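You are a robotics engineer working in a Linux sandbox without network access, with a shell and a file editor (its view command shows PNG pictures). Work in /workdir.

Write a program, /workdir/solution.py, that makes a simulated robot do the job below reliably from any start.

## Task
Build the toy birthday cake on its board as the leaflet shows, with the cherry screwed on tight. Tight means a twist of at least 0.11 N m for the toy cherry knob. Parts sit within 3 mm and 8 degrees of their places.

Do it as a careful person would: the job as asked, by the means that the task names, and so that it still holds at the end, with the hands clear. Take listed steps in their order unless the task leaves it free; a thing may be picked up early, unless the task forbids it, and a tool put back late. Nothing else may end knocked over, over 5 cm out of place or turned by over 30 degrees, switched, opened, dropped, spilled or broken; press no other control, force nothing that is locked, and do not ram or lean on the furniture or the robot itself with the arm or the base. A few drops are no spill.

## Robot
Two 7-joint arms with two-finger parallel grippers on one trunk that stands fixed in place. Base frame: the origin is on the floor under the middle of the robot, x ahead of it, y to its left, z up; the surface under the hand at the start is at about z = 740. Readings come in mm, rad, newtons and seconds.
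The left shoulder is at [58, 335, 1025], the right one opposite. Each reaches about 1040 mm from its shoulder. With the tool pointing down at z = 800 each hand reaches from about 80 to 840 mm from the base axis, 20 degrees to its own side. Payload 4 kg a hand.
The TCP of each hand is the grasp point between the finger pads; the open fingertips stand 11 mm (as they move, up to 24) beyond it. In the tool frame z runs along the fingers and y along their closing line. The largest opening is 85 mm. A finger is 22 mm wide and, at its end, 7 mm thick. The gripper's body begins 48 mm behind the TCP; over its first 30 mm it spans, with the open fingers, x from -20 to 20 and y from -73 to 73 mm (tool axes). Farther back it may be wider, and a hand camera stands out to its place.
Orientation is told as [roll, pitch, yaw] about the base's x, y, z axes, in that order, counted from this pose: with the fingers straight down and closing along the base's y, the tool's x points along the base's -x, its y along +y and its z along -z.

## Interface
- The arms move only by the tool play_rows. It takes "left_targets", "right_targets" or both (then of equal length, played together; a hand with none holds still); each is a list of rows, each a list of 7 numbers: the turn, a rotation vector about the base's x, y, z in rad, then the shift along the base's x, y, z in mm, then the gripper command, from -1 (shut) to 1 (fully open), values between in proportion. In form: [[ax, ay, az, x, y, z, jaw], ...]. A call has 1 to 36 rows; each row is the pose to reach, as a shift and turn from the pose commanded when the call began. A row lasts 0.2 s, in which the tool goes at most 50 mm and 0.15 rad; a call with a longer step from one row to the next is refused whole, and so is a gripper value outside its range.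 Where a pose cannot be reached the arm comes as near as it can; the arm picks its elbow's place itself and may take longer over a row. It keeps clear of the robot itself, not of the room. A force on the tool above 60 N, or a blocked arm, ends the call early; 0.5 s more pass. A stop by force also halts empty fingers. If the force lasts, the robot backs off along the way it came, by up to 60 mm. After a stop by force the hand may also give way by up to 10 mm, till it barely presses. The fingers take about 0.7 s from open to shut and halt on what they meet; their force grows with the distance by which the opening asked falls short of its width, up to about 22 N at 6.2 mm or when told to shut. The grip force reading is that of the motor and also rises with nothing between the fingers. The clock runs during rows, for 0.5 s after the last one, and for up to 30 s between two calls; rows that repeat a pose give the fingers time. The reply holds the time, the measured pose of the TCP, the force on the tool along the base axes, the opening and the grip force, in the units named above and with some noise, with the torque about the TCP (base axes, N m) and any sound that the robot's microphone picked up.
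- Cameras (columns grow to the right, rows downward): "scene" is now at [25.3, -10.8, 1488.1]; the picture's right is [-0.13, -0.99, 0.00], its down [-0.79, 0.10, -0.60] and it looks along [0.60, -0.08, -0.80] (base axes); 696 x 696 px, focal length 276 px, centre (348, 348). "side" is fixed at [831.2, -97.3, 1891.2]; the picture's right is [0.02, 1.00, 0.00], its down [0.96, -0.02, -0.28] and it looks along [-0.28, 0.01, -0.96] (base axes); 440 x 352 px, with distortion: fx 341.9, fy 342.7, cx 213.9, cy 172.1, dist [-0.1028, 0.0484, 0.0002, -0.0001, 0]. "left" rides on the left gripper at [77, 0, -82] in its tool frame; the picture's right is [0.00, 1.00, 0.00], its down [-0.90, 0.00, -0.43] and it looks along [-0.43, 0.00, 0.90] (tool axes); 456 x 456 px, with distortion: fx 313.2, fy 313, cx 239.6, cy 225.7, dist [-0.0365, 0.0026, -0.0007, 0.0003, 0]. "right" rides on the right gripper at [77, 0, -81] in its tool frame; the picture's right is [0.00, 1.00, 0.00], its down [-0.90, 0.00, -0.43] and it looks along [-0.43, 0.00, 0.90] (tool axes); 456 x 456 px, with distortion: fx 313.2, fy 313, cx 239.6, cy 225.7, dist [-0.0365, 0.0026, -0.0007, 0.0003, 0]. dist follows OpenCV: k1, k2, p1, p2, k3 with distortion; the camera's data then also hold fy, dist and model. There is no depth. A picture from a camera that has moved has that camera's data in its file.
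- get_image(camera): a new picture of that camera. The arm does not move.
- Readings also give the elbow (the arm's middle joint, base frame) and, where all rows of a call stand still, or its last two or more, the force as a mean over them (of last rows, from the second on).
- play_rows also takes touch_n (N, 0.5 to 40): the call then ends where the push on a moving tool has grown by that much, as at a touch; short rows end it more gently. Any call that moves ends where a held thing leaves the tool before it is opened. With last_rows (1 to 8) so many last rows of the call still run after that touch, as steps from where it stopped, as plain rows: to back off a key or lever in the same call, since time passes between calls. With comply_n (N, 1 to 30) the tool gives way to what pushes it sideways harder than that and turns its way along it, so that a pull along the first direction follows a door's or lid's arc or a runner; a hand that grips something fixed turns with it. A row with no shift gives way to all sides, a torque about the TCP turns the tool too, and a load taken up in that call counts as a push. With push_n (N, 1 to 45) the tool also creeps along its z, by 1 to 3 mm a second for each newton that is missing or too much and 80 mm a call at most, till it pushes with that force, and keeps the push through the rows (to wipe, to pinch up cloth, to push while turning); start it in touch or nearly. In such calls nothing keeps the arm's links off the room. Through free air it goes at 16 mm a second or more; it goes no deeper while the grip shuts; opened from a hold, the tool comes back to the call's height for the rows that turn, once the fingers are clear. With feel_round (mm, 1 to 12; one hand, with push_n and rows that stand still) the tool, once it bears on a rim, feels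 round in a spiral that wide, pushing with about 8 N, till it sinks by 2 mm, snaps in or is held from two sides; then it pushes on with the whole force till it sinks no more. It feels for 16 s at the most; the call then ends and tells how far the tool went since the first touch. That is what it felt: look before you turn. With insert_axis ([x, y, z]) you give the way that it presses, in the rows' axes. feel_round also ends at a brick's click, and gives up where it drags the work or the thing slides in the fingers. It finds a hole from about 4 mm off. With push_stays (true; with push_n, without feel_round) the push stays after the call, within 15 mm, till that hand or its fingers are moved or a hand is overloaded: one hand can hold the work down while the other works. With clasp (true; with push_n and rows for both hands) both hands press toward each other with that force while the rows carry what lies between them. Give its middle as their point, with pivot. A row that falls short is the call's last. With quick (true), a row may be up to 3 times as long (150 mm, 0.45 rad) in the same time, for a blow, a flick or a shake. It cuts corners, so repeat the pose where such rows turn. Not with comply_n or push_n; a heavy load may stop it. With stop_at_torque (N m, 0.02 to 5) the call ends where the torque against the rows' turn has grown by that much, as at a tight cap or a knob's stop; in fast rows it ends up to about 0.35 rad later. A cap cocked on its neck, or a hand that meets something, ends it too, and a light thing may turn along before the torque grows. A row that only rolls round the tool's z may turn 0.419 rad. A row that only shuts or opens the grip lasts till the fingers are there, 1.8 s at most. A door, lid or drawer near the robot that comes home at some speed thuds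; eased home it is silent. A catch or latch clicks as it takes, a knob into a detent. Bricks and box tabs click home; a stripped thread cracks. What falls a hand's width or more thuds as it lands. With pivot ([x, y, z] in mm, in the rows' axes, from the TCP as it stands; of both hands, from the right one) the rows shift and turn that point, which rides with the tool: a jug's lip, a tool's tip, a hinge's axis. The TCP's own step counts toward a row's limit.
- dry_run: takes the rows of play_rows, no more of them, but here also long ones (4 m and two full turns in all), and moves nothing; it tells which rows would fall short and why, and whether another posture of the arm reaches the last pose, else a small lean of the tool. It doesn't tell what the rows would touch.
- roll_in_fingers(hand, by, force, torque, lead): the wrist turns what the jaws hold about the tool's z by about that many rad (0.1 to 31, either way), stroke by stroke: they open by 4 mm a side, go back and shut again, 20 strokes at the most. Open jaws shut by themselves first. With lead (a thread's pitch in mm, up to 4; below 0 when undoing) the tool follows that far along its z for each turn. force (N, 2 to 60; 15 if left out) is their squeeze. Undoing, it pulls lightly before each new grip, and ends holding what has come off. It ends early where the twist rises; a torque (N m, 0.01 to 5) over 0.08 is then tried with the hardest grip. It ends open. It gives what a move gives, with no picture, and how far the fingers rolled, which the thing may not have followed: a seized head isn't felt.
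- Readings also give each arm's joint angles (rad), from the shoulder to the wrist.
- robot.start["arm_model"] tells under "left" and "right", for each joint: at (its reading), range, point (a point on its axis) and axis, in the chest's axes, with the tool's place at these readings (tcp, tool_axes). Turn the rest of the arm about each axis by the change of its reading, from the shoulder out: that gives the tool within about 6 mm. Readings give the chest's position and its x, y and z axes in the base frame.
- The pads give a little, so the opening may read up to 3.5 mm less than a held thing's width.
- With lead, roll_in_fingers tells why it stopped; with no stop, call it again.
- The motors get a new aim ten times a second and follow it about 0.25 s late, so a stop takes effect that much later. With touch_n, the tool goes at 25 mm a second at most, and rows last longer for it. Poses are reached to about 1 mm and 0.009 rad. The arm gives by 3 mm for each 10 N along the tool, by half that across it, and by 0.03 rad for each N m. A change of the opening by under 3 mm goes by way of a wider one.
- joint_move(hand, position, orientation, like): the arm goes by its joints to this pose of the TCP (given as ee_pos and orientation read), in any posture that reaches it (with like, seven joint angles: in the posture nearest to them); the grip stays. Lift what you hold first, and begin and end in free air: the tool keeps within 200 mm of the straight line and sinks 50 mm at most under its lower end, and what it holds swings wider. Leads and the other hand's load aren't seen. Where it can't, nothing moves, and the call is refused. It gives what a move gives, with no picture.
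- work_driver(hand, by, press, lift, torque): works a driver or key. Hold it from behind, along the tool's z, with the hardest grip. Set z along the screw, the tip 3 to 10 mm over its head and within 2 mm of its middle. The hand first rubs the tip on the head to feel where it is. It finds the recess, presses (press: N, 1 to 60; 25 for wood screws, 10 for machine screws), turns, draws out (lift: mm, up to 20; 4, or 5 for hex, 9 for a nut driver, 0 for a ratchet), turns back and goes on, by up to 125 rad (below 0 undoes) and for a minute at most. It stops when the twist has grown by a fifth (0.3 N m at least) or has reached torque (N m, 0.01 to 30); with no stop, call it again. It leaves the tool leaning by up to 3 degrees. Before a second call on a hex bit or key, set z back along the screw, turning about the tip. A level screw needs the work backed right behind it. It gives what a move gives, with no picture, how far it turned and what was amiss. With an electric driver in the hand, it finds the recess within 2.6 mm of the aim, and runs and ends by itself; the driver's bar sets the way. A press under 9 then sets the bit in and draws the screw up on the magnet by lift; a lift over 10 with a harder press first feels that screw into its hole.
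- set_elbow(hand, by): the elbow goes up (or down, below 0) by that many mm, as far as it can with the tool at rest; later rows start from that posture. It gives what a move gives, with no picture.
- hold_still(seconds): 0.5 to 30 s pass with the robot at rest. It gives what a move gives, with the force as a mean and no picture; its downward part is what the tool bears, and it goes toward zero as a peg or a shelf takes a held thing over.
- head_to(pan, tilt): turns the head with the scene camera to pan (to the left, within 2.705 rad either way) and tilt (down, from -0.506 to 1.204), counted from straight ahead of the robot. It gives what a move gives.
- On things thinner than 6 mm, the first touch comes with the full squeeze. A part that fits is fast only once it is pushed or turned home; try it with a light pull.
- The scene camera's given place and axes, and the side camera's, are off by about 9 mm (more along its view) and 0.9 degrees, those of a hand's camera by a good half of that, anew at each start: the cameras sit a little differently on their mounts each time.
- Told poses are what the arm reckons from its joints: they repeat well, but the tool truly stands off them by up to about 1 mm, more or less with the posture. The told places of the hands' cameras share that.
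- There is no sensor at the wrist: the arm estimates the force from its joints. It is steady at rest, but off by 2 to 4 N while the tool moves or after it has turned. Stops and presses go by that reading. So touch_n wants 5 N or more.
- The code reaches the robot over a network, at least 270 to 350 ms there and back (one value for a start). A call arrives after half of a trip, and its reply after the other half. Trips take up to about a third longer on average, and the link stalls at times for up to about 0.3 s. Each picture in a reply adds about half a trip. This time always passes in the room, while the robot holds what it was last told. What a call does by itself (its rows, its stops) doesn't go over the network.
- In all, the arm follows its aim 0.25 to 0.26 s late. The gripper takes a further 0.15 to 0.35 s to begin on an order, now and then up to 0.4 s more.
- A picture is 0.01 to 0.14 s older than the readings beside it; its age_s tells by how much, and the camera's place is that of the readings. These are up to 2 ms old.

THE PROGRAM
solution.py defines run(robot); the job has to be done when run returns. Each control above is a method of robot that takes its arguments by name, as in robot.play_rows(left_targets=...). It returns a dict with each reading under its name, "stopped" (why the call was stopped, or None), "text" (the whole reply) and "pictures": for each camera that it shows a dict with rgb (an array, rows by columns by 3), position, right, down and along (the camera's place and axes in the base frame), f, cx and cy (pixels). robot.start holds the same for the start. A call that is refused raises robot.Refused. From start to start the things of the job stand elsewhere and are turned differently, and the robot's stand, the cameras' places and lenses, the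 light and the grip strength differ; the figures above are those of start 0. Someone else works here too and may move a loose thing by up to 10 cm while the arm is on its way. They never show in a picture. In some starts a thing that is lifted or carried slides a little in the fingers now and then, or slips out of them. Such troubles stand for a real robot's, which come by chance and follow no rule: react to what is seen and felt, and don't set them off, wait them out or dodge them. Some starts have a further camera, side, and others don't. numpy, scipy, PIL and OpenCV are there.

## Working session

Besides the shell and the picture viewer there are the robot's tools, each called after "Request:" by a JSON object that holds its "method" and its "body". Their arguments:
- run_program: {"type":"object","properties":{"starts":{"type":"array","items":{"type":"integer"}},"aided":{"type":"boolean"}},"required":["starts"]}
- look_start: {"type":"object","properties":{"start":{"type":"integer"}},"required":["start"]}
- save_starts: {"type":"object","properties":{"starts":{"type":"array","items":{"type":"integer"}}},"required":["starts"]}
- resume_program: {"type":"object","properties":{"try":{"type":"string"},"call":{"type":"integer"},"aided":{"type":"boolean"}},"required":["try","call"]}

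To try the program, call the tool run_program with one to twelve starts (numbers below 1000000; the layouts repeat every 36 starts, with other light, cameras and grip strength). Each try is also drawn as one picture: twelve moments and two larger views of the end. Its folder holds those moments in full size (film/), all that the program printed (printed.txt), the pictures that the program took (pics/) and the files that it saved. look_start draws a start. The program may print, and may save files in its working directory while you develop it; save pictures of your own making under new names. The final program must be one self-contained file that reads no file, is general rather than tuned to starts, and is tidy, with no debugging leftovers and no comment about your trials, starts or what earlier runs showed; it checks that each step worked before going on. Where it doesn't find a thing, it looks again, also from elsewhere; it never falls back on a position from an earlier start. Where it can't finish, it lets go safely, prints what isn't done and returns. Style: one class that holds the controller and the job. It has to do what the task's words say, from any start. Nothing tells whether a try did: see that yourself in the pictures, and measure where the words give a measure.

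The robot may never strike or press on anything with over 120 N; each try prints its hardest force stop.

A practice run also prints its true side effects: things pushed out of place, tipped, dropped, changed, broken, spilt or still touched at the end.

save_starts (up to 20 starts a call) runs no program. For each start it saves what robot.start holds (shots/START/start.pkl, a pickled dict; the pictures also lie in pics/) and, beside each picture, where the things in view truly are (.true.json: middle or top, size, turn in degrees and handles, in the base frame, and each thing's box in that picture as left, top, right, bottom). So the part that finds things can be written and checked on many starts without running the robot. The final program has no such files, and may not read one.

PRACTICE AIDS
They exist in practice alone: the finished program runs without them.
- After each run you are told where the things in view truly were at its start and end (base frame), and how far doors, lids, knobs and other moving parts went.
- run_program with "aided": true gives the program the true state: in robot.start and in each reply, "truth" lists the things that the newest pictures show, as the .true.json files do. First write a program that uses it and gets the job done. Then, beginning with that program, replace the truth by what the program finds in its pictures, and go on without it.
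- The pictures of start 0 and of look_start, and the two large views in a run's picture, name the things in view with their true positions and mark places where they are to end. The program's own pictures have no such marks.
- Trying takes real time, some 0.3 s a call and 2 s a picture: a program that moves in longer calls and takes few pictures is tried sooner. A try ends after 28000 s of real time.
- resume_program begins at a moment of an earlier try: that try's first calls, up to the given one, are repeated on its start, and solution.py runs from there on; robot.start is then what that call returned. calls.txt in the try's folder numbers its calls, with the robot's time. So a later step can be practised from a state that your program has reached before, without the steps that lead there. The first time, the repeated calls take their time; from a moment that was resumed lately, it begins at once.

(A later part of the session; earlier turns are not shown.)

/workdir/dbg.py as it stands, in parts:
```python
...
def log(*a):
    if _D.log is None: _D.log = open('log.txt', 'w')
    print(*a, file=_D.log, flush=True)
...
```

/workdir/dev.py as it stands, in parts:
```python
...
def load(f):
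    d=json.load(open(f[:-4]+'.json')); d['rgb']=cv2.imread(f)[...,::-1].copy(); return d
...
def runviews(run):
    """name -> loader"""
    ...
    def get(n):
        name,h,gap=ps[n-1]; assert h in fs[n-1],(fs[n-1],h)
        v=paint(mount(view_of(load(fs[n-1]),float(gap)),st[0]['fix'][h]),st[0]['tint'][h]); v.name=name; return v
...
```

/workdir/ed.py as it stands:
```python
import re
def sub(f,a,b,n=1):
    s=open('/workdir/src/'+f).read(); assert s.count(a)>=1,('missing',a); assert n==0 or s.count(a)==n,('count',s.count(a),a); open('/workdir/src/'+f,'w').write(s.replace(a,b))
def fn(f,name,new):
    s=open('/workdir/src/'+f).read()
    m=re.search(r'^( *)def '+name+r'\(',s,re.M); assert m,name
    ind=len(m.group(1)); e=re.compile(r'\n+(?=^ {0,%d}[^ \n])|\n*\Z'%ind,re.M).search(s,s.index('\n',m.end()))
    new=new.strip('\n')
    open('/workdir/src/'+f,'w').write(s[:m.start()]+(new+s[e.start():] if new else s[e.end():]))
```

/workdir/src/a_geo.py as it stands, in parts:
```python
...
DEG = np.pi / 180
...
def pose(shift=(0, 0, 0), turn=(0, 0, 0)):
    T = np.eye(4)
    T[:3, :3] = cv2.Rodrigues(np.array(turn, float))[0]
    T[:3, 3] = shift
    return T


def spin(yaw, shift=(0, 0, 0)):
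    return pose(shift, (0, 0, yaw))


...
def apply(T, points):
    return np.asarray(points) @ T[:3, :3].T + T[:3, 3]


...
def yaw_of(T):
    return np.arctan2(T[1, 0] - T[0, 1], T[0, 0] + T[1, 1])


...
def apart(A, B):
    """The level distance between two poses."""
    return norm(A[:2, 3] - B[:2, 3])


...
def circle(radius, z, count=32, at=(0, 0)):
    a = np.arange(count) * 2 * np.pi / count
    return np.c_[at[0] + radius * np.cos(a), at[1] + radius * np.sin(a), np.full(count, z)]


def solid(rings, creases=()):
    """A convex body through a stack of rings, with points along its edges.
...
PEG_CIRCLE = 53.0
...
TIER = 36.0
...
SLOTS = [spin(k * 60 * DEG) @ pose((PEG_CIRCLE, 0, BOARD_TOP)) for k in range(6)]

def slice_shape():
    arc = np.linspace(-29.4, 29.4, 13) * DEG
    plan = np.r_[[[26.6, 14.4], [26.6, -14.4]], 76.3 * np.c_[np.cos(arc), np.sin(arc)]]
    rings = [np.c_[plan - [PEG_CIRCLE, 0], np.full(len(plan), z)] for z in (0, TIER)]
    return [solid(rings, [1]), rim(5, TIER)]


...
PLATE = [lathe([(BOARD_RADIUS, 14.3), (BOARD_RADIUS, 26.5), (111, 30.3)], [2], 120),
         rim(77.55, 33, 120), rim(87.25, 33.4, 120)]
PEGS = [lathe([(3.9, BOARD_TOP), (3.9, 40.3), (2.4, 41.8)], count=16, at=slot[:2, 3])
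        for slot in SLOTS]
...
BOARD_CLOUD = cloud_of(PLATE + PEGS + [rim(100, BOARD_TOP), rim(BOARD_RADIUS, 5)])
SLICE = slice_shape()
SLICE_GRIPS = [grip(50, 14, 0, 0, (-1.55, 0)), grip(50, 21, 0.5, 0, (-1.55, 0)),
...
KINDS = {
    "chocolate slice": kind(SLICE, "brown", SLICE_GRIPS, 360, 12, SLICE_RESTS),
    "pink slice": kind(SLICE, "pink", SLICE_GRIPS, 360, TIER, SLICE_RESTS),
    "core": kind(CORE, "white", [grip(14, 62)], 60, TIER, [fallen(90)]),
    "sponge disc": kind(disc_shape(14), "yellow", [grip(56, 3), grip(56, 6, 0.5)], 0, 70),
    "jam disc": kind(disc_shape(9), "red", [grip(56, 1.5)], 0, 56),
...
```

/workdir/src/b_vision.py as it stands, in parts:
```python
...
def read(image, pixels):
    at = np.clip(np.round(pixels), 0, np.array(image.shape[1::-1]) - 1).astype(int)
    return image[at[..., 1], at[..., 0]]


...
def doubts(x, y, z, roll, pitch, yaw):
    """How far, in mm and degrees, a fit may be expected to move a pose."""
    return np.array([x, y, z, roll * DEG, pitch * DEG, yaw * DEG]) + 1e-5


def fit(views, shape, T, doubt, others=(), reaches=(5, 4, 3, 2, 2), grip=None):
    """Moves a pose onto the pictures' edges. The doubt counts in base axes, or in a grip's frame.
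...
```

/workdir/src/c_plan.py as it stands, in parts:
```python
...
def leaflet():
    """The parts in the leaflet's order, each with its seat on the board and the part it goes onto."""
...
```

```bash
cd /workdir && ls runs/007* runs/008* | head -30; grep -h -i -E 'roll' runs/00[678]*/log.txt | cut -c1-330 | head -30; cat exp3.py | head -60
```

```text
runs/007_start0:
calls.txt
film
film.png
log.txt
pics
printed.txt
solution.py

runs/008_start0:
calls.txt
film
film.png
log.txt
pics
printed.txt
solution.py
roll 455.2 err ([-1.9, 1.2, -1.7], [0.2, 0.9, -179.9]) F [2.4, -2.6, 1.3] T [0.46, 0.25, 0.06] gap 0.0 17.5 the grip shut on nothing
    >> fingers rolled: 0.0
roll 569.2 err ([-0.4, -0.9, 5.3], [0.0, -0.3, -60.1]) F [-4.5, 0.2, -1.5] T [0.07, -0.69, 0.03] gap 45.2 0.1 
    >> fingers rolled: 3.142
roll 588.6 err ([-0.5, 0.0, 4.7], [0.0, 0.0, -60.0]) F [-3.8, -0.1, -2.6] T [-0.21, -0.62, -0.14] gap 45.2 0.0 
    >> fingers rolled: 3.142
roll 608.9 err ([-0.1, 0.4, 5.0], [0.1, 0.1, -60.0]) F [-4.9, -0.9, -0.9] T [0.1, -0.79, -0.21] gap 45.2 0.1 
    >> fingers rolled: 3.142
roll 628.1 err ([-0.2, -0.1, 3.6], [0.2, 0.0, -59.9]) F [-3.4, -1.9, -1.5] T [0.25, -0.5, -0.03] gap 45.2 0.0 
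    >> fingers rolled: 3.142
roll 648.2 err ([-0.1, -0.7, 3.4], [0.2, 0.4, -60.1]) F [-2.8, -0.6, -1.6] T [0.0, -0.47, -0.07] gap 45.2 0.2 
    >> fingers rolled: 3.142
roll 667.9 err ([-0.3, -0.2, 3.0], [0.3, 0.1, -60.5]) F [-2.0, -1.0, -2.1] T [-0.01, -0.43, -0.1] gap 45.2 0.1 
    >> fingers rolled: 3.142
roll 687.4 err ([-0.4, -0.8, 1.8], [0.3, -0.1, -60.2]) F [-3.4, 1.3, -2.0] T [-0.19, -0.58, -0.03] gap 45.2 0.0 
    >> fingers rolled: 3.142
roll 707.1 err ([-1.0, -0.7, 1.9], [0.4, -0.1, -60.3]) F [-3.1, -0.5, -1.4] T [-0.02, -0.48, -0.07] gap 45.2 0.1 
    >> fingers rolled: 3.142
roll 726.4 err ([-0.6, -0.4, 2.2], [0.5, -0.3, -60.0]) F [-4.5, -2.0, -1.2] T [0.22, -0.84, -0.16] gap 45.2 0.0 
    >> fingers rolled: 3.142
roll 746.3 err ([-0.5, -0.2, 1.7], [0.6, -0.8, -60.1]) F [-4.9, -0.4, -1.8] T [-0.03, -0.78, -0.03] gap 45.2 0.1 
    >> fingers rolled: 3.142
roll 766.6 err ([-2.9, -0.1, 1.5], [0.5, -0.8, -60.2]) F [-2.2, 0.0, -0.4] T [-0.02, -0.41, 0.05] gap 45.2 0.0 
    >> fingers rolled: 3.142
roll 786.8 err ([-1.6, 0.2, 1.8], [0.7, -1.0, -59.8]) F [-4.7, 0.1, -1.3] T [-0.1, -0.74, -0.05] gap 45.2 0.1 
    >> fingers rolled: 3.142
roll 807.2 err ([-1.4, -0.7, 1.6], [0.9, -1.1, -87.7]) F [-3.7, -0.4, -2.1] T [0.03, -0.7, -0.15] gap 45.2 0.0 the twist at the wrist rose to the torque asked for
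    >> fingers rolled: 0.209
roll0.15 886.1 err ([-0.2, 0.0, 1.1], [0.3, 0.0, 55.6]) F [-1.2, -0.1, -3.6] T [-0.03, -0.1, -0.07] gap 45.2 0.0 the twist at the wrist rose to the torque asked for
    >> fingers rolled: 0.035
def grasp_pose(P, kind, height, yaw, tilt):
    T = tool_pose((0,0,0), yaw, tilt)
    point = apply(P, (0, 0, height + 6.4*(np.cos(tilt)+abs(np.sin(tilt))) + 4.6))
    return nudged(T, point - apply(T, (0, 0, fingertip(kind.width) - 11)))

def run(robot):
    log=open('log.txt','w')
    S=Record(r=robot.start,jaw={'left':1.,'right':1.},aim={})
    def tool(h):
        T=np.eye(4); T[:3,:3]=Rotation.from_euler('xyz',S.r[h+'_orientation']).as_matrix(); T[:3,3]=S.r[h+'_ee_pos']; return T@DOWNWARD
    def show(h,tag,T=None):
        l=S.r
        print(tag,l['clock'],'err',None if T is None else ((tool(h)-T)[:3,3].round(1).tolist(),(turn_between(T,tool(h))/DEG).round(1).tolist()),'F',l[h+'_ft_force'],'T',l[h+'_ft_torque'],'gap',l[h+'_finger_gap'],l[h+'_finger_force'],l['stopped'] or '',file=log,flush=True)
        for x in l['text'].split('\n'):
            if not x.startswith(('left_','right_','clock','chest','head','left joints','right joints')): print('    >>',x,file=log)
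    def jm(h,T):
        S.r=robot.joint_move(hand=h,position=T[:3,3].tolist(),orientation=Rotation.from_matrix((T@DOWNWARD)[:3,:3]).as_euler('xyz').tolist(),like=posture(h,T).tolist()); show(h,'jm',T); S.aim[h]=T
    def go(h,T,step=30,gap=None,hold=0,tag='go',**kw):
        if gap is not None: S.jaw[h]=float(np.clip(gap/42.6-1,-1,1))
        A=S.aim[h]; S.aim[h]=T; d=np.r_[turn_between(A,T),(T-A)[:3,3]]; n=int(max(1,np.ceil(norm(d[3:])/step),np.ceil(norm(d[:3])/.13)))
        rows=[[*(d*k/n).tolist(),S.jaw[h]] for k in list(range(1,n+1))+[n]*hold]
        S.r=robot.play_rows(**{h+'_targets':rows},**kw); show(h,tag,T)
        if S.r['stopped']: u=unit(d[3:]); S.aim[h]=nudged(T,u*(u@(tool(h)-T)[:3,3]))
    park=lambda h:tool_pose((330,SIDE[h]*450,1050),np.pi)
    h='right'; T0=tool(h); y=np.arctan2(-T0[0,1],T0[1,1])
    jm(h,tool_pose((619.8,-50.1,T0[2,3]+40),y)); T=tool_pose((619.8,-50.1,T0[2,3]-1),y); go(h,T,10,gap=45)
    def still(tag): S.r=robot.hold_still(seconds=1); show(h,tag)
    still('open'); go(h,T,gap=20); still('shut'); still('shut')
    for i in range(24):
        T=nudged(T,turn=(0,0,-.015)); go(h,T,hold=3,tag='step%d'%i)
    still('end'); go(h,T,gap=45); still('open'); robot.get_image(camera=h)
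    for t in (.15,.2,.3,.4,.6,.9):
        S.r=robot.roll_in_fingers(hand=h,by=1.5,lead=1,torque=t); show(h,'roll%.2f'%t,T)
    robot.get_image(camera=h)
```

```bash
cd /workdir && cat > ev.sh <<'E'
#!/bin/bash
# notable events of runs
for d in runs/$1*; do echo "## $d $(tail -1 $d/printed.txt | cut -c1-60)"; awk '/^=====/{p=$2" "$NF; next} /SNAG|SLIPPED|LOST|DROPPED|MISSED|RELAY|heard|astray False|NONE|out of reach|NOTE|force stop/{ if(p){print " "p; p=""}; l=$0; sub(/^ +\. /,"  ",l); sub(/ e \[.*f [0-9.]+/,"",l); print substr(l,1,150)}' $d/log.txt | awk '/SNAG/{s=s" "$2; next} {if(s){print "  SNAG"s; s=""}; print} END{if(s)print "  SNAG"s}'; done
E
chmod +x ev.sh; ./ev.sh 011
```

```text
## runs/011_start0 Not done: cherry, berry, berry, berry, candle, candle, candl
 chocolate 128.0
  hold p18 0.35 [-0.2 -0.  -0. ] -0.0 0.82 [ 0.  -0.1 -5. ] 0.1 SLIPPED
 pink 328.0
  plan 7.0 (direct inf) ('left', 0) 0 [567.  328.9 739.9] pick 0.0 ('RELAY', array([380. ,  90. , 739.9]))
 sponge 451.2
  LOST sponge disc [ 718.7 -299.5  739.9]
## runs/011_start1 Not done: cherry, berry, berry, berry, candle, candle, candl
 chocolate 212.4
  LOST chocolate slice [481.4 137.7 739.9]
  SNAG 9.5
 pink 380.5
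  plan 8.4 (direct inf) ('right', 0) 22 [ 818.4 -286.7  739.8] pick 0.5 ('RELAY', array([380. ,  90. , 739.7]))
  hold p38 0.44 [ 0.6  0.  -0.1] -0.1 0.85 [ 1.9  0.1 -0.3] -0.1 SLIPPED
  SNAG 10.1
 icing 653.9
  hold p56 0.57 [ 0.1  0.2 -0.1] 0.1 0.78 [ 0.4 -0.2 -2.6] -1.2 SLIPPED
 cherry 695.8
  hold p59 0.56 [ 0.9 -0.2  0.1] -0.0 0.77 [ 0.8 -0.2  1.4] 0.6 SLIPPED
## runs/011_start13 Not done: cherry, berry, berry, berry, candle, candle, candl
 chocolate 221.1
  SNAG 9.8
 sponge 544.3
  hold p48 0.67 [-0.2 -0.3 -0.1] 0.1 0.83 [ 0.3 -0.6 -0.7] 1.4 SLIPPED
 cherry 623.3
  plan 7.6 (direct inf) ('right', 0) -22 [ 846.2 -197.1  738.5] pick 0.4 ('RELAY', array([470. ,  50. , 738.5]))
## runs/011_start2 Not done: cherry, berry, berry, berry, candle, candle, candl
## runs/011_start22 Not done: cherry, berry, berry, berry, candle, candle, candl
 pink 334.4
  SNAG 11.1 12.4 10.3 10.2 11.9 34.1 4.9 34.3 10.1
  hold p34 0.61 [-0.1 -0.2  0.2] -0.6 0.87 [-0.2 -0.2  0.1] -2.9 SLIPPED
  SNAG 10.5 11.2 10.2 10.2 11.5 35.2 5.1 35.2
 jam 580.3
  hold p43 0.38 [-0.3 -0.2 -0.1] 0.2 0.73 [ 2.9 -0.1 -1. ] 4.5 SLIPPED
 sponge 657.8
  677.9 r 13 [ 618.2 -102.   948.4] >> heard: thud >> stopped in row 11 (right hand): the held thing left the tool; the commanded pose is now the meas
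  DROPPED
  LOST sponge disc [ 655.6 -196.   893.3]
 cherry 763.0
  plan 6.5 (direct inf) ('right', 0) -15 [ 838.  -388.2  740.1] pick 0.3 ('RELAY', array([580. , 100. , 740.1]))
## runs/011_start3 Not done: cherry, berry, berry, berry, candle, candle, candl
 chocolate 131.0
  hold p18 0.60 [-0.4  0.  -0.2] 0.3 0.81 [ 0.   0.1 -1.7] 0.7 SLIPPED
 chocolate 181.4
  SNAG 8.9
 chocolate 231.8
  hold p24 0.59 [-0.2 -0.1 -0.2] -0.5 0.83 [ 0.1  0.2 -2.9] -1.6 SLIPPED
 pink 319.6
  hold p30 0.62 [-0.8 -0.2 -0.2] -0.1 0.88 [-0.4  0.1 -2.1] 0.2 SLIPPED
```

```bash
cd /workdir && sed -E 's/err \(\[[^]]*\], /(/; s/F \[[^]]*\] //' runs/008_start0/log.txt | cut -c1-150 | awk 'NR>2 && (!/step/ || NR%2)'; grep -n 'roll_in' runs/007_start0/solution.py | cut -c1-200
```

```text
open 815.0 err None T [-0.08, -0.24, -0.18] gap 44.8 0.1 
go 816.5 ([-0.2, -0.2, 0.1]) T [-0.11, -0.22, -0.17] gap 29.6 19.8 
shut 818.3 err None T [-0.09, -0.18, -0.16] gap 29.6 19.2 
shut 820.1 err None T [-0.05, -0.21, -0.16] gap 29.6 19.4 
step0 821.8 ([-0.3, -0.2, -0.1]) T [-0.12, -0.14, -0.21] gap 29.6 20.0 
step2 825.1 ([-0.1, -0.1, 0.3]) T [-0.4, -0.02, -0.12] gap 29.6 19.2 
step4 828.4 ([-0.3, -0.2, 0.4]) T [-0.27, -0.13, -0.16] gap 29.6 19.5 
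step6 831.7 ([-0.2, -0.2, 0.4]) T [-0.27, -0.32, -0.14] gap 29.6 20.1 
step8 835.2 ([-0.3, -0.0, 0.2]) T [-0.19, -0.22, -0.13] gap 29.6 19.3 
step10 838.5 ([-0.3, -0.0, 0.3]) T [-0.15, -0.21, -0.11] gap 29.6 19.3 
step12 841.9 ([-0.2, 0.0, 0.5]) T [-0.06, -0.21, -0.12] gap 29.6 19.4 
step14 845.3 ([-0.2, 0.0, 0.3]) T [0.0, -0.23, -0.03] gap 29.6 19.5 
step16 848.7 ([-0.3, 0.0, 0.5]) T [-0.05, -0.19, -0.01] gap 29.6 19.5 
step18 852.0 ([-0.3, 0.0, 0.3]) T [0.04, -0.18, 0.01] gap 29.6 19.4 
step20 855.5 ([-0.3, 0.0, 0.3]) T [0.08, -0.22, 0.1] gap 29.6 20.0 
step22 858.8 ([0.0, 0.0, 0.4]) T [-0.11, -0.25, 0.13] gap 29.6 19.4 
end 862.3 err None T [-0.11, -0.28, 0.09] gap 29.6 19.3 
go 863.8 ([0.0, 0.0, -0.1]) T [-0.13, -0.29, -0.05] gap 44.8 0.1 
open 865.8 err None T [-0.17, -0.3, -0.05] gap 44.8 0.1 
roll0.15 886.1 ([0.3, 0.0, 55.6]) T [-0.03, -0.1, -0.07] gap 45.2 0.0 the twist at the wrist rose to the torque asked for
    >> fingers rolled: 0.035
    >> strokes: 2
    >> stopped: the twist at the wrist rose to the torque asked for
roll0.20 899.1 ([0.2, -0.1, 46.1]) T [0.25, -0.14, -0.01] gap 45.2 0.1 the twist at the wrist rose to the torque asked for
    >> fingers rolled: 0.035
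    >> strokes: 2
    >> stopped: the twist at the wrist rose to the torque asked for
roll0.30 918.8 ([0.2, -0.3, 28.1]) T [0.13, -0.39, -0.06] gap 45.6 0.0 the twist at the wrist rose to the torque asked for
    >> fingers rolled: 0.192
    >> strokes: 2
    >> stopped: the twist at the wrist rose to the torque asked for
roll0.40 940.2 ([0.1, -0.5, 52.3]) T [0.03, -0.21, -0.1] gap 44.0 0.0 the twist at the wrist rose to the torque asked for
    >> fingers rolled: 0.524
    >> strokes: 2
    >> stopped: the twist at the wrist rose to the torque asked for
roll0.60 955.6 ([0.3, -0.9, 26.6]) T [-0.11, -0.18, -0.02] gap 44.4 0.1 
    >> fingers rolled: 1.501
    >> strokes: 2
roll0.90 977.3 ([0.3, -0.7, 60.5]) T [0.44, 0.19, -0.14] gap 43.6 0.1 
    >> fingers rolled: 1.501
    >> strokes: 2
354:                S.r=robot.roll_in_fingers(hand=h,by=3.14,lead=2,torque=.15); show(h,'roll',G); S.aim[h]=tool(h); robot.get_image(camera=h)
```

```bash
cd /workdir && awk '/===== pink slice 334/,/===== core/' runs/011_start22/log.txt | grep -v '^      [ps]' | cut -c1-140 | head -34;  awk '/===== pink slice 334/,/===== core/' runs/011_start22/log.txt | grep -v '^      ' | tail -14 | cut -c1-140; python3 -c "
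import cv2,numpy as np
a=[cv2.resize(cv2.imread(f'runs/011_start{s}/p{n}.jpg'),(600,600)) for s,n in ((22,33),(22,34),(22,43),(1,38),(1,59),(13,48))]
cv2.imwrite('v/a.png',np.vstack([np.hstack(a[:3]),np.hstack(a[3:])]))"
```

```text
===== pink slice 334.4
  plan 1.1 (direct 1.1) ('right', 0) 0 [ 329.2 -150.   740.1] pick 0.3 
      . 338.8 r 12 [ 329.  -151.5  890.1] e [-0.2  0.   0.2] F [ 0.3 -0.9 -0.9] Tz -0.04 gap 84.8 f 0.0
      . 341.2 r 7 [ 329.  -151.5  825.3] e [-0.1  0.1 -0.2] F [ 0.1 -1.6 -0.8] Tz -0.02 gap 84.8 f 0.0
  confirm p32 sup 0.89 bel 0.88 seen 1.00 [ 0.1 -0.1  0. ]
      . 343.8 r 2 [ 329.1 -151.7  825.3] e [-0.2  0.3 -0.1] F [ 0.3 -1.   0. ] Tz -0.01 gap 64.0 f 0.0
      . 346.6 r 10 [ 329.1 -151.7  775.3] e [ 0.1 -0.4  0.3] F [-1.3 -1.1 -0.5] Tz 0.01 gap 64.0 f 0.2 8
      . 348.5 r 2 [ 329.1 -151.8  775.4] e [ 0.4 -0.4 -0.3] F [0.2 0.4 0. ] Tz -0.01 gap 49.9 f 40.5
      . 350.6 r 6 [ 329.1 -151.7  825.3] e [-0.2 -0.   0.4] F [-1.  -1.2 -1.4] Tz 0.0 gap 49.9 f 40.8
  setting 1.1
      . 355.5 r 19 [ 664.1 -126.   880.1] e [ 0.1 -0.1  0.3] F [-1.3 -0.4 -0.9] Tz 0.03 gap 49.9 f 40.0
      . 357.1 r 3 [ 664.1 -126.   858.3] e [ 0.3  0.1 -0.6] F [-2.7 -0.2 -0.7] Tz 0.0 gap 49.9 f 40.7
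  hold p33 0.87 [ 0.1 -0.2 -0.3] 0.9 0.89 [ 0.2 -0.3 -0.5] 1.3 
  board p33 sup 0.66 seen 0.35 [ 0.9 -1.  -0. ]
      . 359.5 r 3 [ 664.6 -127.2  844.5] e [0.2 0.4 0.4] F [-1.5  0.4 -0.4] Tz 0.14 gap 49.9 f 39.9
      . 363.1 r 14 [ 664.6 -127.2  805.5] e [-0.5 -0.1  9.8] F [-0.1 -1.3  0.8] Tz -0.13 gap 49.9 f 40.4 7 >> stopped in row 13 (right hand)
      . 364.9 r 4 [ 664.6 -127.2  805.5] e [-0.5 -0.1 10.1] F [-1.7  1.3  0.6] Tz 0.21 gap 49.9 f 40.0 12 >> stopped in row 4 (right hand): 
  left 11.1 SNAG 0 0
      . 367.6 r 2 [ 665.3 -126.   820.6] e [ 0.3 -0.2 -0.5] F [-0.4  0.  -0.9] Tz -0.07 gap 49.9 f 40.9
      . 369.3 r 5 [ 665.3 -126.   805.5] e [ 0.6 -0.2 11.6] F [-0.2 -0.5  0.2] Tz 0.18 gap 49.9 f 40.9 7 >> stopped in row 4 (right hand): t
      . 371.0 r 4 [ 665.3 -126.   805.5] e [ 0.2 -0.2 11.4] F [-0.5  1.1  0.4] Tz 0.08 gap 49.9 f 40.8 12 >> stopped in row 4 (right hand): 
  left 12.4 SNAG 1.3 0
      . 373.6 r 2 [ 664.  -128.3  821.9] e [0.  0.3 0.5] F [ 0.6  1.3 -1.1] Tz 0.05 gap 49.9 f 40.4
      . 375.6 r 6 [ 664.  -128.3  805.5] e [-0.1  0.5  9.4] F [-0.3 -0.6  1.6] Tz -0.01 gap 49.9 f 40.5 7 >> stopped in row 5 (right hand): 
      . 377.5 r 4 [ 664.  -128.3  805.5] e [-0.5  0.5  9.3] F [-0.5  1.1 -0.6] Tz -0.12 gap 49.9 f 40.3 12 >> stopped in row 4 (right hand):
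  left 10.3 SNAG -1.3 0
      . 380.3 r 2 [ 663.5 -126.5  819.8] e [ 0.2 -0.2 -0.4] F [-1.3  0.9 -2.5] Tz -0.03 gap 49.9 f 40.2
      . 382.1 r 5 [ 663.5 -126.5  805.5] e [ 0.1 -0.4  9.2] F [ 0.1 -1.4  1.4] Tz 0.11 gap 49.9 f 40.6 7 >> stopped in row 5 (right hand): t
      . 384.1 r 4 [ 663.5 -126.5  805.5] e [-0.1 -0.5  9.2] F [-0.1  0.8 -0.3] Tz -0.19 gap 49.9 f 40.2 12 >> stopped in row 4 (right hand):
  left 10.2 SNAG 0 1.3
      . 386.7 r 2 [ 665.7 -127.8  819.7] e [ 0.6  0.1 -0.4] F [-0.1 -0.5 -2.3] Tz 0.01 gap 49.9 f 40.6
      . 388.4 r 5 [ 665.7 -127.8  805.5] e [-0.3 -0.1 10.9] F [-1.   0.   0.8] Tz -0.04 gap 49.9 f 40.1 7 >> stopped in row 4 (right hand): 
      . 390.1 r 4 [ 665.7 -127.8  805.5] e [-0.3  0.1 10.9] F [-1.1  1.5  0.3] Tz 0.09 gap 49.9 f 40.3 12 >> stopped in row 4 (right hand): 
  left 11.9 SNAG 0 -1.3
  setting 0.9
  hold p34 0.61 [-0.1 -0.2  0.2] -0.6 0.87 [-0.2 -0.2  0.1] -2.9 SLIPPED
  board p34 sup 0.68 seen 0.35 [-0.2 -0.3 -0.1]
  left 10.5 SNAG 0 0
  left 11.2 SNAG 1.3 0
  left 10.2 SNAG -1.3 0
  left 10.2 SNAG 0 1.3
  left 11.5 SNAG 0 -1.3
  left 35.2 SNAG 2.8 0
  left 5.1 SNAG -2.8 0
  left 35.2 SNAG 4.4 0
  left 1.3  -4.4 0
  seated p35 sup 0.74 bel 0.74 seen 0.80 [-0.7 -0.5 -0. ] lean 0.0 | sup 0.78 bel 0.78 seen 0.82 [-1.7 -1.7  1.2] lean 1.7 |
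===== core 491.3
```

View /workdir/v/a.png

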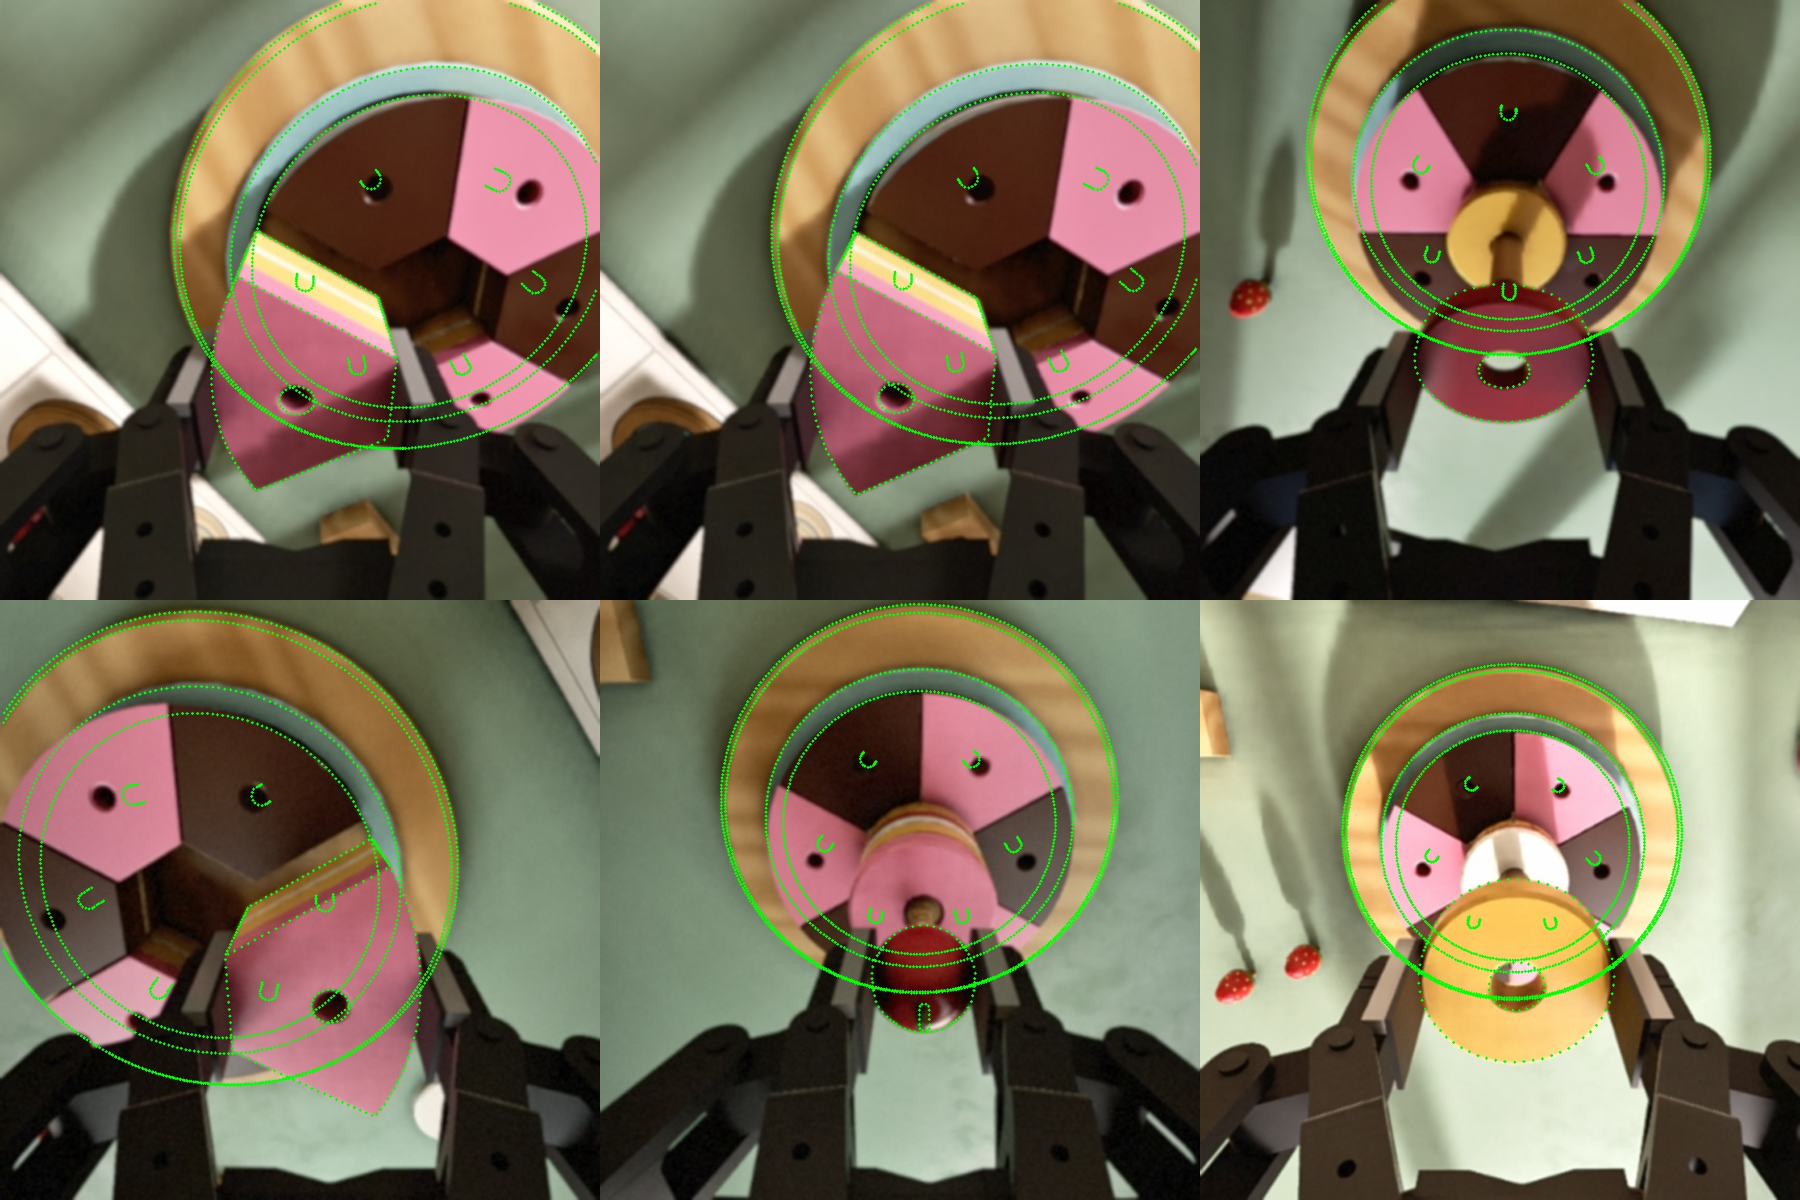

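```bash
cd /workdir && for s in 0 1 2 3 13 22; do echo "S$s $(grep -o 'gap [0-9.]* f [0-9.]*' runs/011_start$s/log.txt | awk '$4>5{k=int($2/6+.5)*6; if($4>m[k])m[k]=$4} END{for(k in m)printf "%s:%s ",k,m[k]}')"; done
python3 - <<'E'
from ed import *
fn('a_geo.py','slice_shape','''
def slice_shape(T):
    arc = np.linspace(-29.4, 29.4, 13) * DEG
    plan = np.r_[[[26.6, 14.4], [26.6, -14.4]], 76.3 * np.c_[np.cos(arc), np.sin(arc)]]
    rings = [apply(T, np.c_[plan - [PEG_CIRCLE, 0], np.full(len(plan), z)]) for z in (0, TIER)]
    return [solid(rings, [1]), solid([apply(T, circle(5, TIER, 24))], [0])]
''')
sub('a_geo.py','SLICE = slice_shape()','SLICE = slice_shape(np.eye(4))')
E
cat > t3.py <<'E'
from dev import *
L=leaflet(); R=[]
for s in (0,1,2,3,13,22):
    run=f'011_start{s}'; get,st=runviews(run); fits=pickle.load(open(f'runs/{run}/fits.pkl','rb'))
    cal={m[0]:spin(float(m[2])*DEG,np.array(m[1].split(),float)) for m in re.findall(r'calibrated (\w+) \S+ \[([^]]*)\] (\S+)',open(f'runs/{run}/log.txt').read())}
    hands=dict(re.findall(r'pic p(\d+) (\w+)',open(f'runs/{run}/log.txt').read()))
    print(s,[(c[:3,3],round(yaw_of(c)/DEG,2)) for c in cal.values()])
    for n,tag,name,guess,T,k in fits:
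        if tag!='hold' or not('slice' in name or name=='core'): continue
        B=cal[hands[str(n)]]
        if apart(T,B)>70: continue
        v=get(n); placed=[p for p,(P,pl) in zip(L,st[k]['parts']) if pl]; held=[(KINDS[name].shape,T)]
        sl=[b for p in placed for b in slice_shape(p.seat)]
        out=[]; slot=min(SLOTS+[pose((0,0,30))],key=lambda S:apart(B@S,T))
        for shape,oth,d in ((PLATE+PEGS,[(sl,B)],1),(PLATE+PEGS+sl,[],1),(PLATE+PEGS+sl,[],.3),(PEGS+sl,[],1)):
            f=fit([v],shape,B,doubts(d,d,.15,0,0,.1),oth+held,(3,3,2,2)); out.append(np.r_[(f.pose@slot-B@slot)[:2,3],f.support])
        nx=[f for f in fits if f[0]>n and f[1]=='seated'][0]; out.append(np.r_[(nx[4]-B@slot)[:2,3],0])
        R.append(out)
        if s in(22,13): print(n,name[:4],hands[str(n)][0],*[o.round(1) for o in out])
R=np.array(R); print(np.sqrt((R[:,:,:2]**2).sum(2).mean(0)),'vs seated',np.sqrt(((R[:,:,:2]-R[:,-1:,:2])**2).sum(2).mean(0)),norm(R[:,:,:2]-R[:,-1:,:2],axis=2).max(0))
E
time OMP_NUM_THREADS=1 python3 t3.py
```

```text
S0 12:20.0 30:18.2 48:20.3 54:22.1 
S1 12:40.6 30:43.6 48:40.0 54:37.1 
S2 12:25.9 30:26.0 48:26.3 54:25.1 
S3 12:25.7 30:24.6 48:24.8 54:24.5 
S13 12:26.6 30:25.5 48:26.5 54:29.1 
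S22 12:40.0 30:39.0 48:41.3 54:44.4 
0 [(array([619.3, -49.6, 740.3]), np.float64(30.38)), (array([619.2, -50.6, 739.9]), np.float64(29.89))]
1 [(array([669.2,  -0.5, 740.1]), np.float64(29.92)), (array([670.3,  -1. , 739.7]), np.float64(30.02))]
2 [(array([619.4, -50.4, 740.6]), np.float64(30.16)), (array([619.3, -50.6, 739.5]), np.float64(30.09))]
3 [(array([618.3,  50.1, 739. ]), np.float64(30.16)), (array([619.5,  49.4, 740.3]), np.float64(29.53))]
13 [(array([670.1,  -0. , 740. ]), np.float64(30.03)), (array([670. ,  -0.2, 738.5]), np.float64(31.1))]
18 choc l [0.2 0.  0.8] [0.2 0.  0.8] [0.2 0.  0.8] [0.3 0.1 0.8] [0.3 0.  0. ]
21 choc r [0.5 0.2 0.6] [0.4 0.2 0.6] [0.4 0.2 0.6] [0.6 0.5 0.7] [ 1.  -0.3  0. ]
24 choc l [ 0.2 -0.1  0.8] [ 0.2 -0.1  0.8] [ 0.2 -0.1  0.8] [0.4 0.1 0.7] [0.5 0.2 0. ]
27 pink l [-0.1  0.1  0.7] [-0.2  0.1  0.7] [-0.2  0.1  0.7] [-0.1  0.1  0.7] [-0.7 -0.5  0. ]
30 pink r [0.3 0.8 0.6] [0.1 0.6 0.6] [0.1 0.6 0.6] [-0.2 -0.1  0.6] [1.  1.2 0. ]
33 pink r [ 0.6 -0.4  0.6] [ 0.3 -0.7  0.6] [ 0.3 -0.7  0.6] [ 0.2 -0.7  0.6] [-0.1 -1.   0. ]
36 core l [0.2 0.1 0.7] [0.3 0.  0.7] [0.3 0.  0.7] [ 0.4 -0.1  0.7] [ 0.7 -0.2  0. ]
22 [(array([ 619.5, -100.6,  739.9]), np.float64(30.06)), (array([ 620. , -101. ,  740.1]), np.float64(30.39))]
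18 choc l [0.1 0.3 0.9] [0.1 0.3 0.9] [0.1 0.3 0.9] [-0.   0.2  0.8] [0.1 0.2 0. ]
21 choc l [ 0.1 -0.1  0.8] [ 0.1 -0.1  0.8] [ 0.1 -0.1  0.8] [-0.   0.2  0.7] [ 0.  -0.4  0. ]
24 choc l [-0.2  0.3  0.8] [-0.2  0.3  0.8] [-0.2  0.3  0.8] [-0.1  0.2  0.7] [0.2 0.7 0. ]
27 pink l [-0.1  0.2  0.7] [-0.2  0.3  0.7] [-0.1  0.3  0.7] [-0.1  0.4  0.8] [-0.1 -0.2  0. ]
30 pink r [-0.3  0.7  0.6] [-0.1  0.6  0.6] [-0.1  0.5  0.6] [-0.1  0.4  0.5] [0.1 1.4 0. ]
33 pink r [-0.1 -0.3  0.6] [ 0.4 -0.   0.6] [ 0.3 -0.   0.6] [0.4 0.  0.6] [-0.5 -0.9  0. ]
34 pink r [ 0.3 -0.1  0.6] [ 0.3 -0.1  0.6] [ 0.3 -0.1  0.6] [ 0.2 -0.   0.6] [-0.5 -0.9  0. ]
37 core l [-0.3 -0.8  0.8] [-0.3 -0.8  0.7] [-0.3 -0.7  0.7] [-0.4 -0.5  0.6] [-1.1 -1.   0. ]
[0.47 0.45 0.43 0.42 0.89] vs seated [0.62 0.64 0.65 0.73 0.  ] [1.44 1.48 1.51 1.73 0.  ]
real	0m18.535s
user	0m17.973s
sys	0m0.160s
```

```bash
cd /workdir && cat > solution.py <<'E'
import os
def run(robot):
    r=robot.roll_in_fingers(hand='right',by=.5,lead=1.2,torque=.28)
    print({k:v for k,v in r.items() if not k.startswith(('left','right','chest','head','text'))}, os.getcwd(), os.path.exists('/workdir/dbg.py'))
    print([k for k in robot.start])
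E
```

```text
(no output)
```

Request:
{"method": "resume_program", "body": {"try": "011_start1", "call": 2}}

```text
start 1: the program ran to its end; ended at 20 s after 1 calls; force stops 0; side effects: none; picture: runs/012_start1/film.png
truly, at the start (base frame, mm): chocolate toy slice middle [436.0, -1.0, 758.0], turned -24.0 degrees; pink toy slice middle [817.0, -287.0, 758.0], turned 38.0 degrees; chocolate toy slice middle [480.0, 138.0, 758.0], turned -18.0 degrees; pink toy slice middle [622.0, -182.0, 758.0], turned -153.0 degrees; chocolate toy slice middle [899.0, 331.0, 758.0], turned 97.0 degrees; pink toy slice middle [641.0, 215.0, 758.0], turned 92.0 degrees; six-sided toy cake core middle [749.0, -490.0, 793.0], turned -122.0 degrees; toy sponge disc middle [548.0, -359.0, 747.0], turned 164.0 degrees; toy jam disc middle [682.0, -359.0, 744.0], turned 40.0 degrees; toy cream disc middle [716.0, -201.0, 744.0], turned 19.0 degrees; toy sponge disc middle [524.0, -208.0, 747.0], turned 87.0 degrees; toy icing disc middle [912.0, -324.0, 746.0], turned -18.0 degrees; toy berry middle [619.0, 336.0, 761.0], turned -140.0 degrees; toy candle middle [775.0, 335.0, 783.0], turned -90.0 degrees; toy berry middle [725.0, 240.0, 761.0], turned -1.0 degrees; toy candle middle [775.0, 255.0, 783.0], turned -90.0 degrees
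truly, at the end (base frame, mm): chocolate toy slice middle [436.0, -1.0, 758.0], turned -24.0 degrees; pink toy slice middle [817.0, -287.0, 758.0], turned 38.0 degrees; chocolate toy slice middle [480.0, 138.0, 758.0], turned -18.0 degrees; pink toy slice middle [622.0, -182.0, 758.0], turned -153.0 degrees; chocolate toy slice middle [899.0, 331.0, 758.0], turned 97.0 degrees; pink toy slice middle [641.0, 215.0, 758.0], turned 92.0 degrees; six-sided toy cake core middle [749.0, -490.0, 793.0], turned -122.0 degrees; toy sponge disc middle [548.0, -359.0, 747.0], turned 164.0 degrees; toy jam disc middle [682.0, -359.0, 744.0], turned 40.0 degrees; toy cream disc middle [716.0, -201.0, 744.0], turned 19.0 degrees; toy sponge disc middle [524.0, -208.0, 747.0], turned 87.0 degrees; toy icing disc middle [912.0, -324.0, 746.0], turned -18.0 degrees; toy berry middle [619.0, 336.0, 761.0], turned -140.0 degrees; toy candle middle [775.0, 335.0, 783.0], turned -90.0 degrees; toy berry middle [725.0, 240.0, 761.0], turned -1.0 degrees; toy candle middle [775.0, 255.0, 783.0], turned -90.0 degrees
{'stopped': 'the jaws are shut, and hold nothing', 'clock': 20.0, 'fingers rolled': 0.0, 'strokes': 0, 'pictures': {}} /workdir/runs/012_start1 True
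['stopped', 'text', 'clock', 'left_ee_pos', 'left_orientation', 'left_ft_force', 'left_ft_torque', 'left_finger_gap', 'left_finger_force', 'left_joint angles', 'left_elbow', 'right_ee_pos', 'right_orientation', 'right_ft_force', 'right_ft_torque', 'right_finger_gap', 'right_finger_force', 'right_joint angles', 'right_elbow', 'chest position', 'chest axes', 'head pan, tilt', 'pictures', 'arm_model']
```

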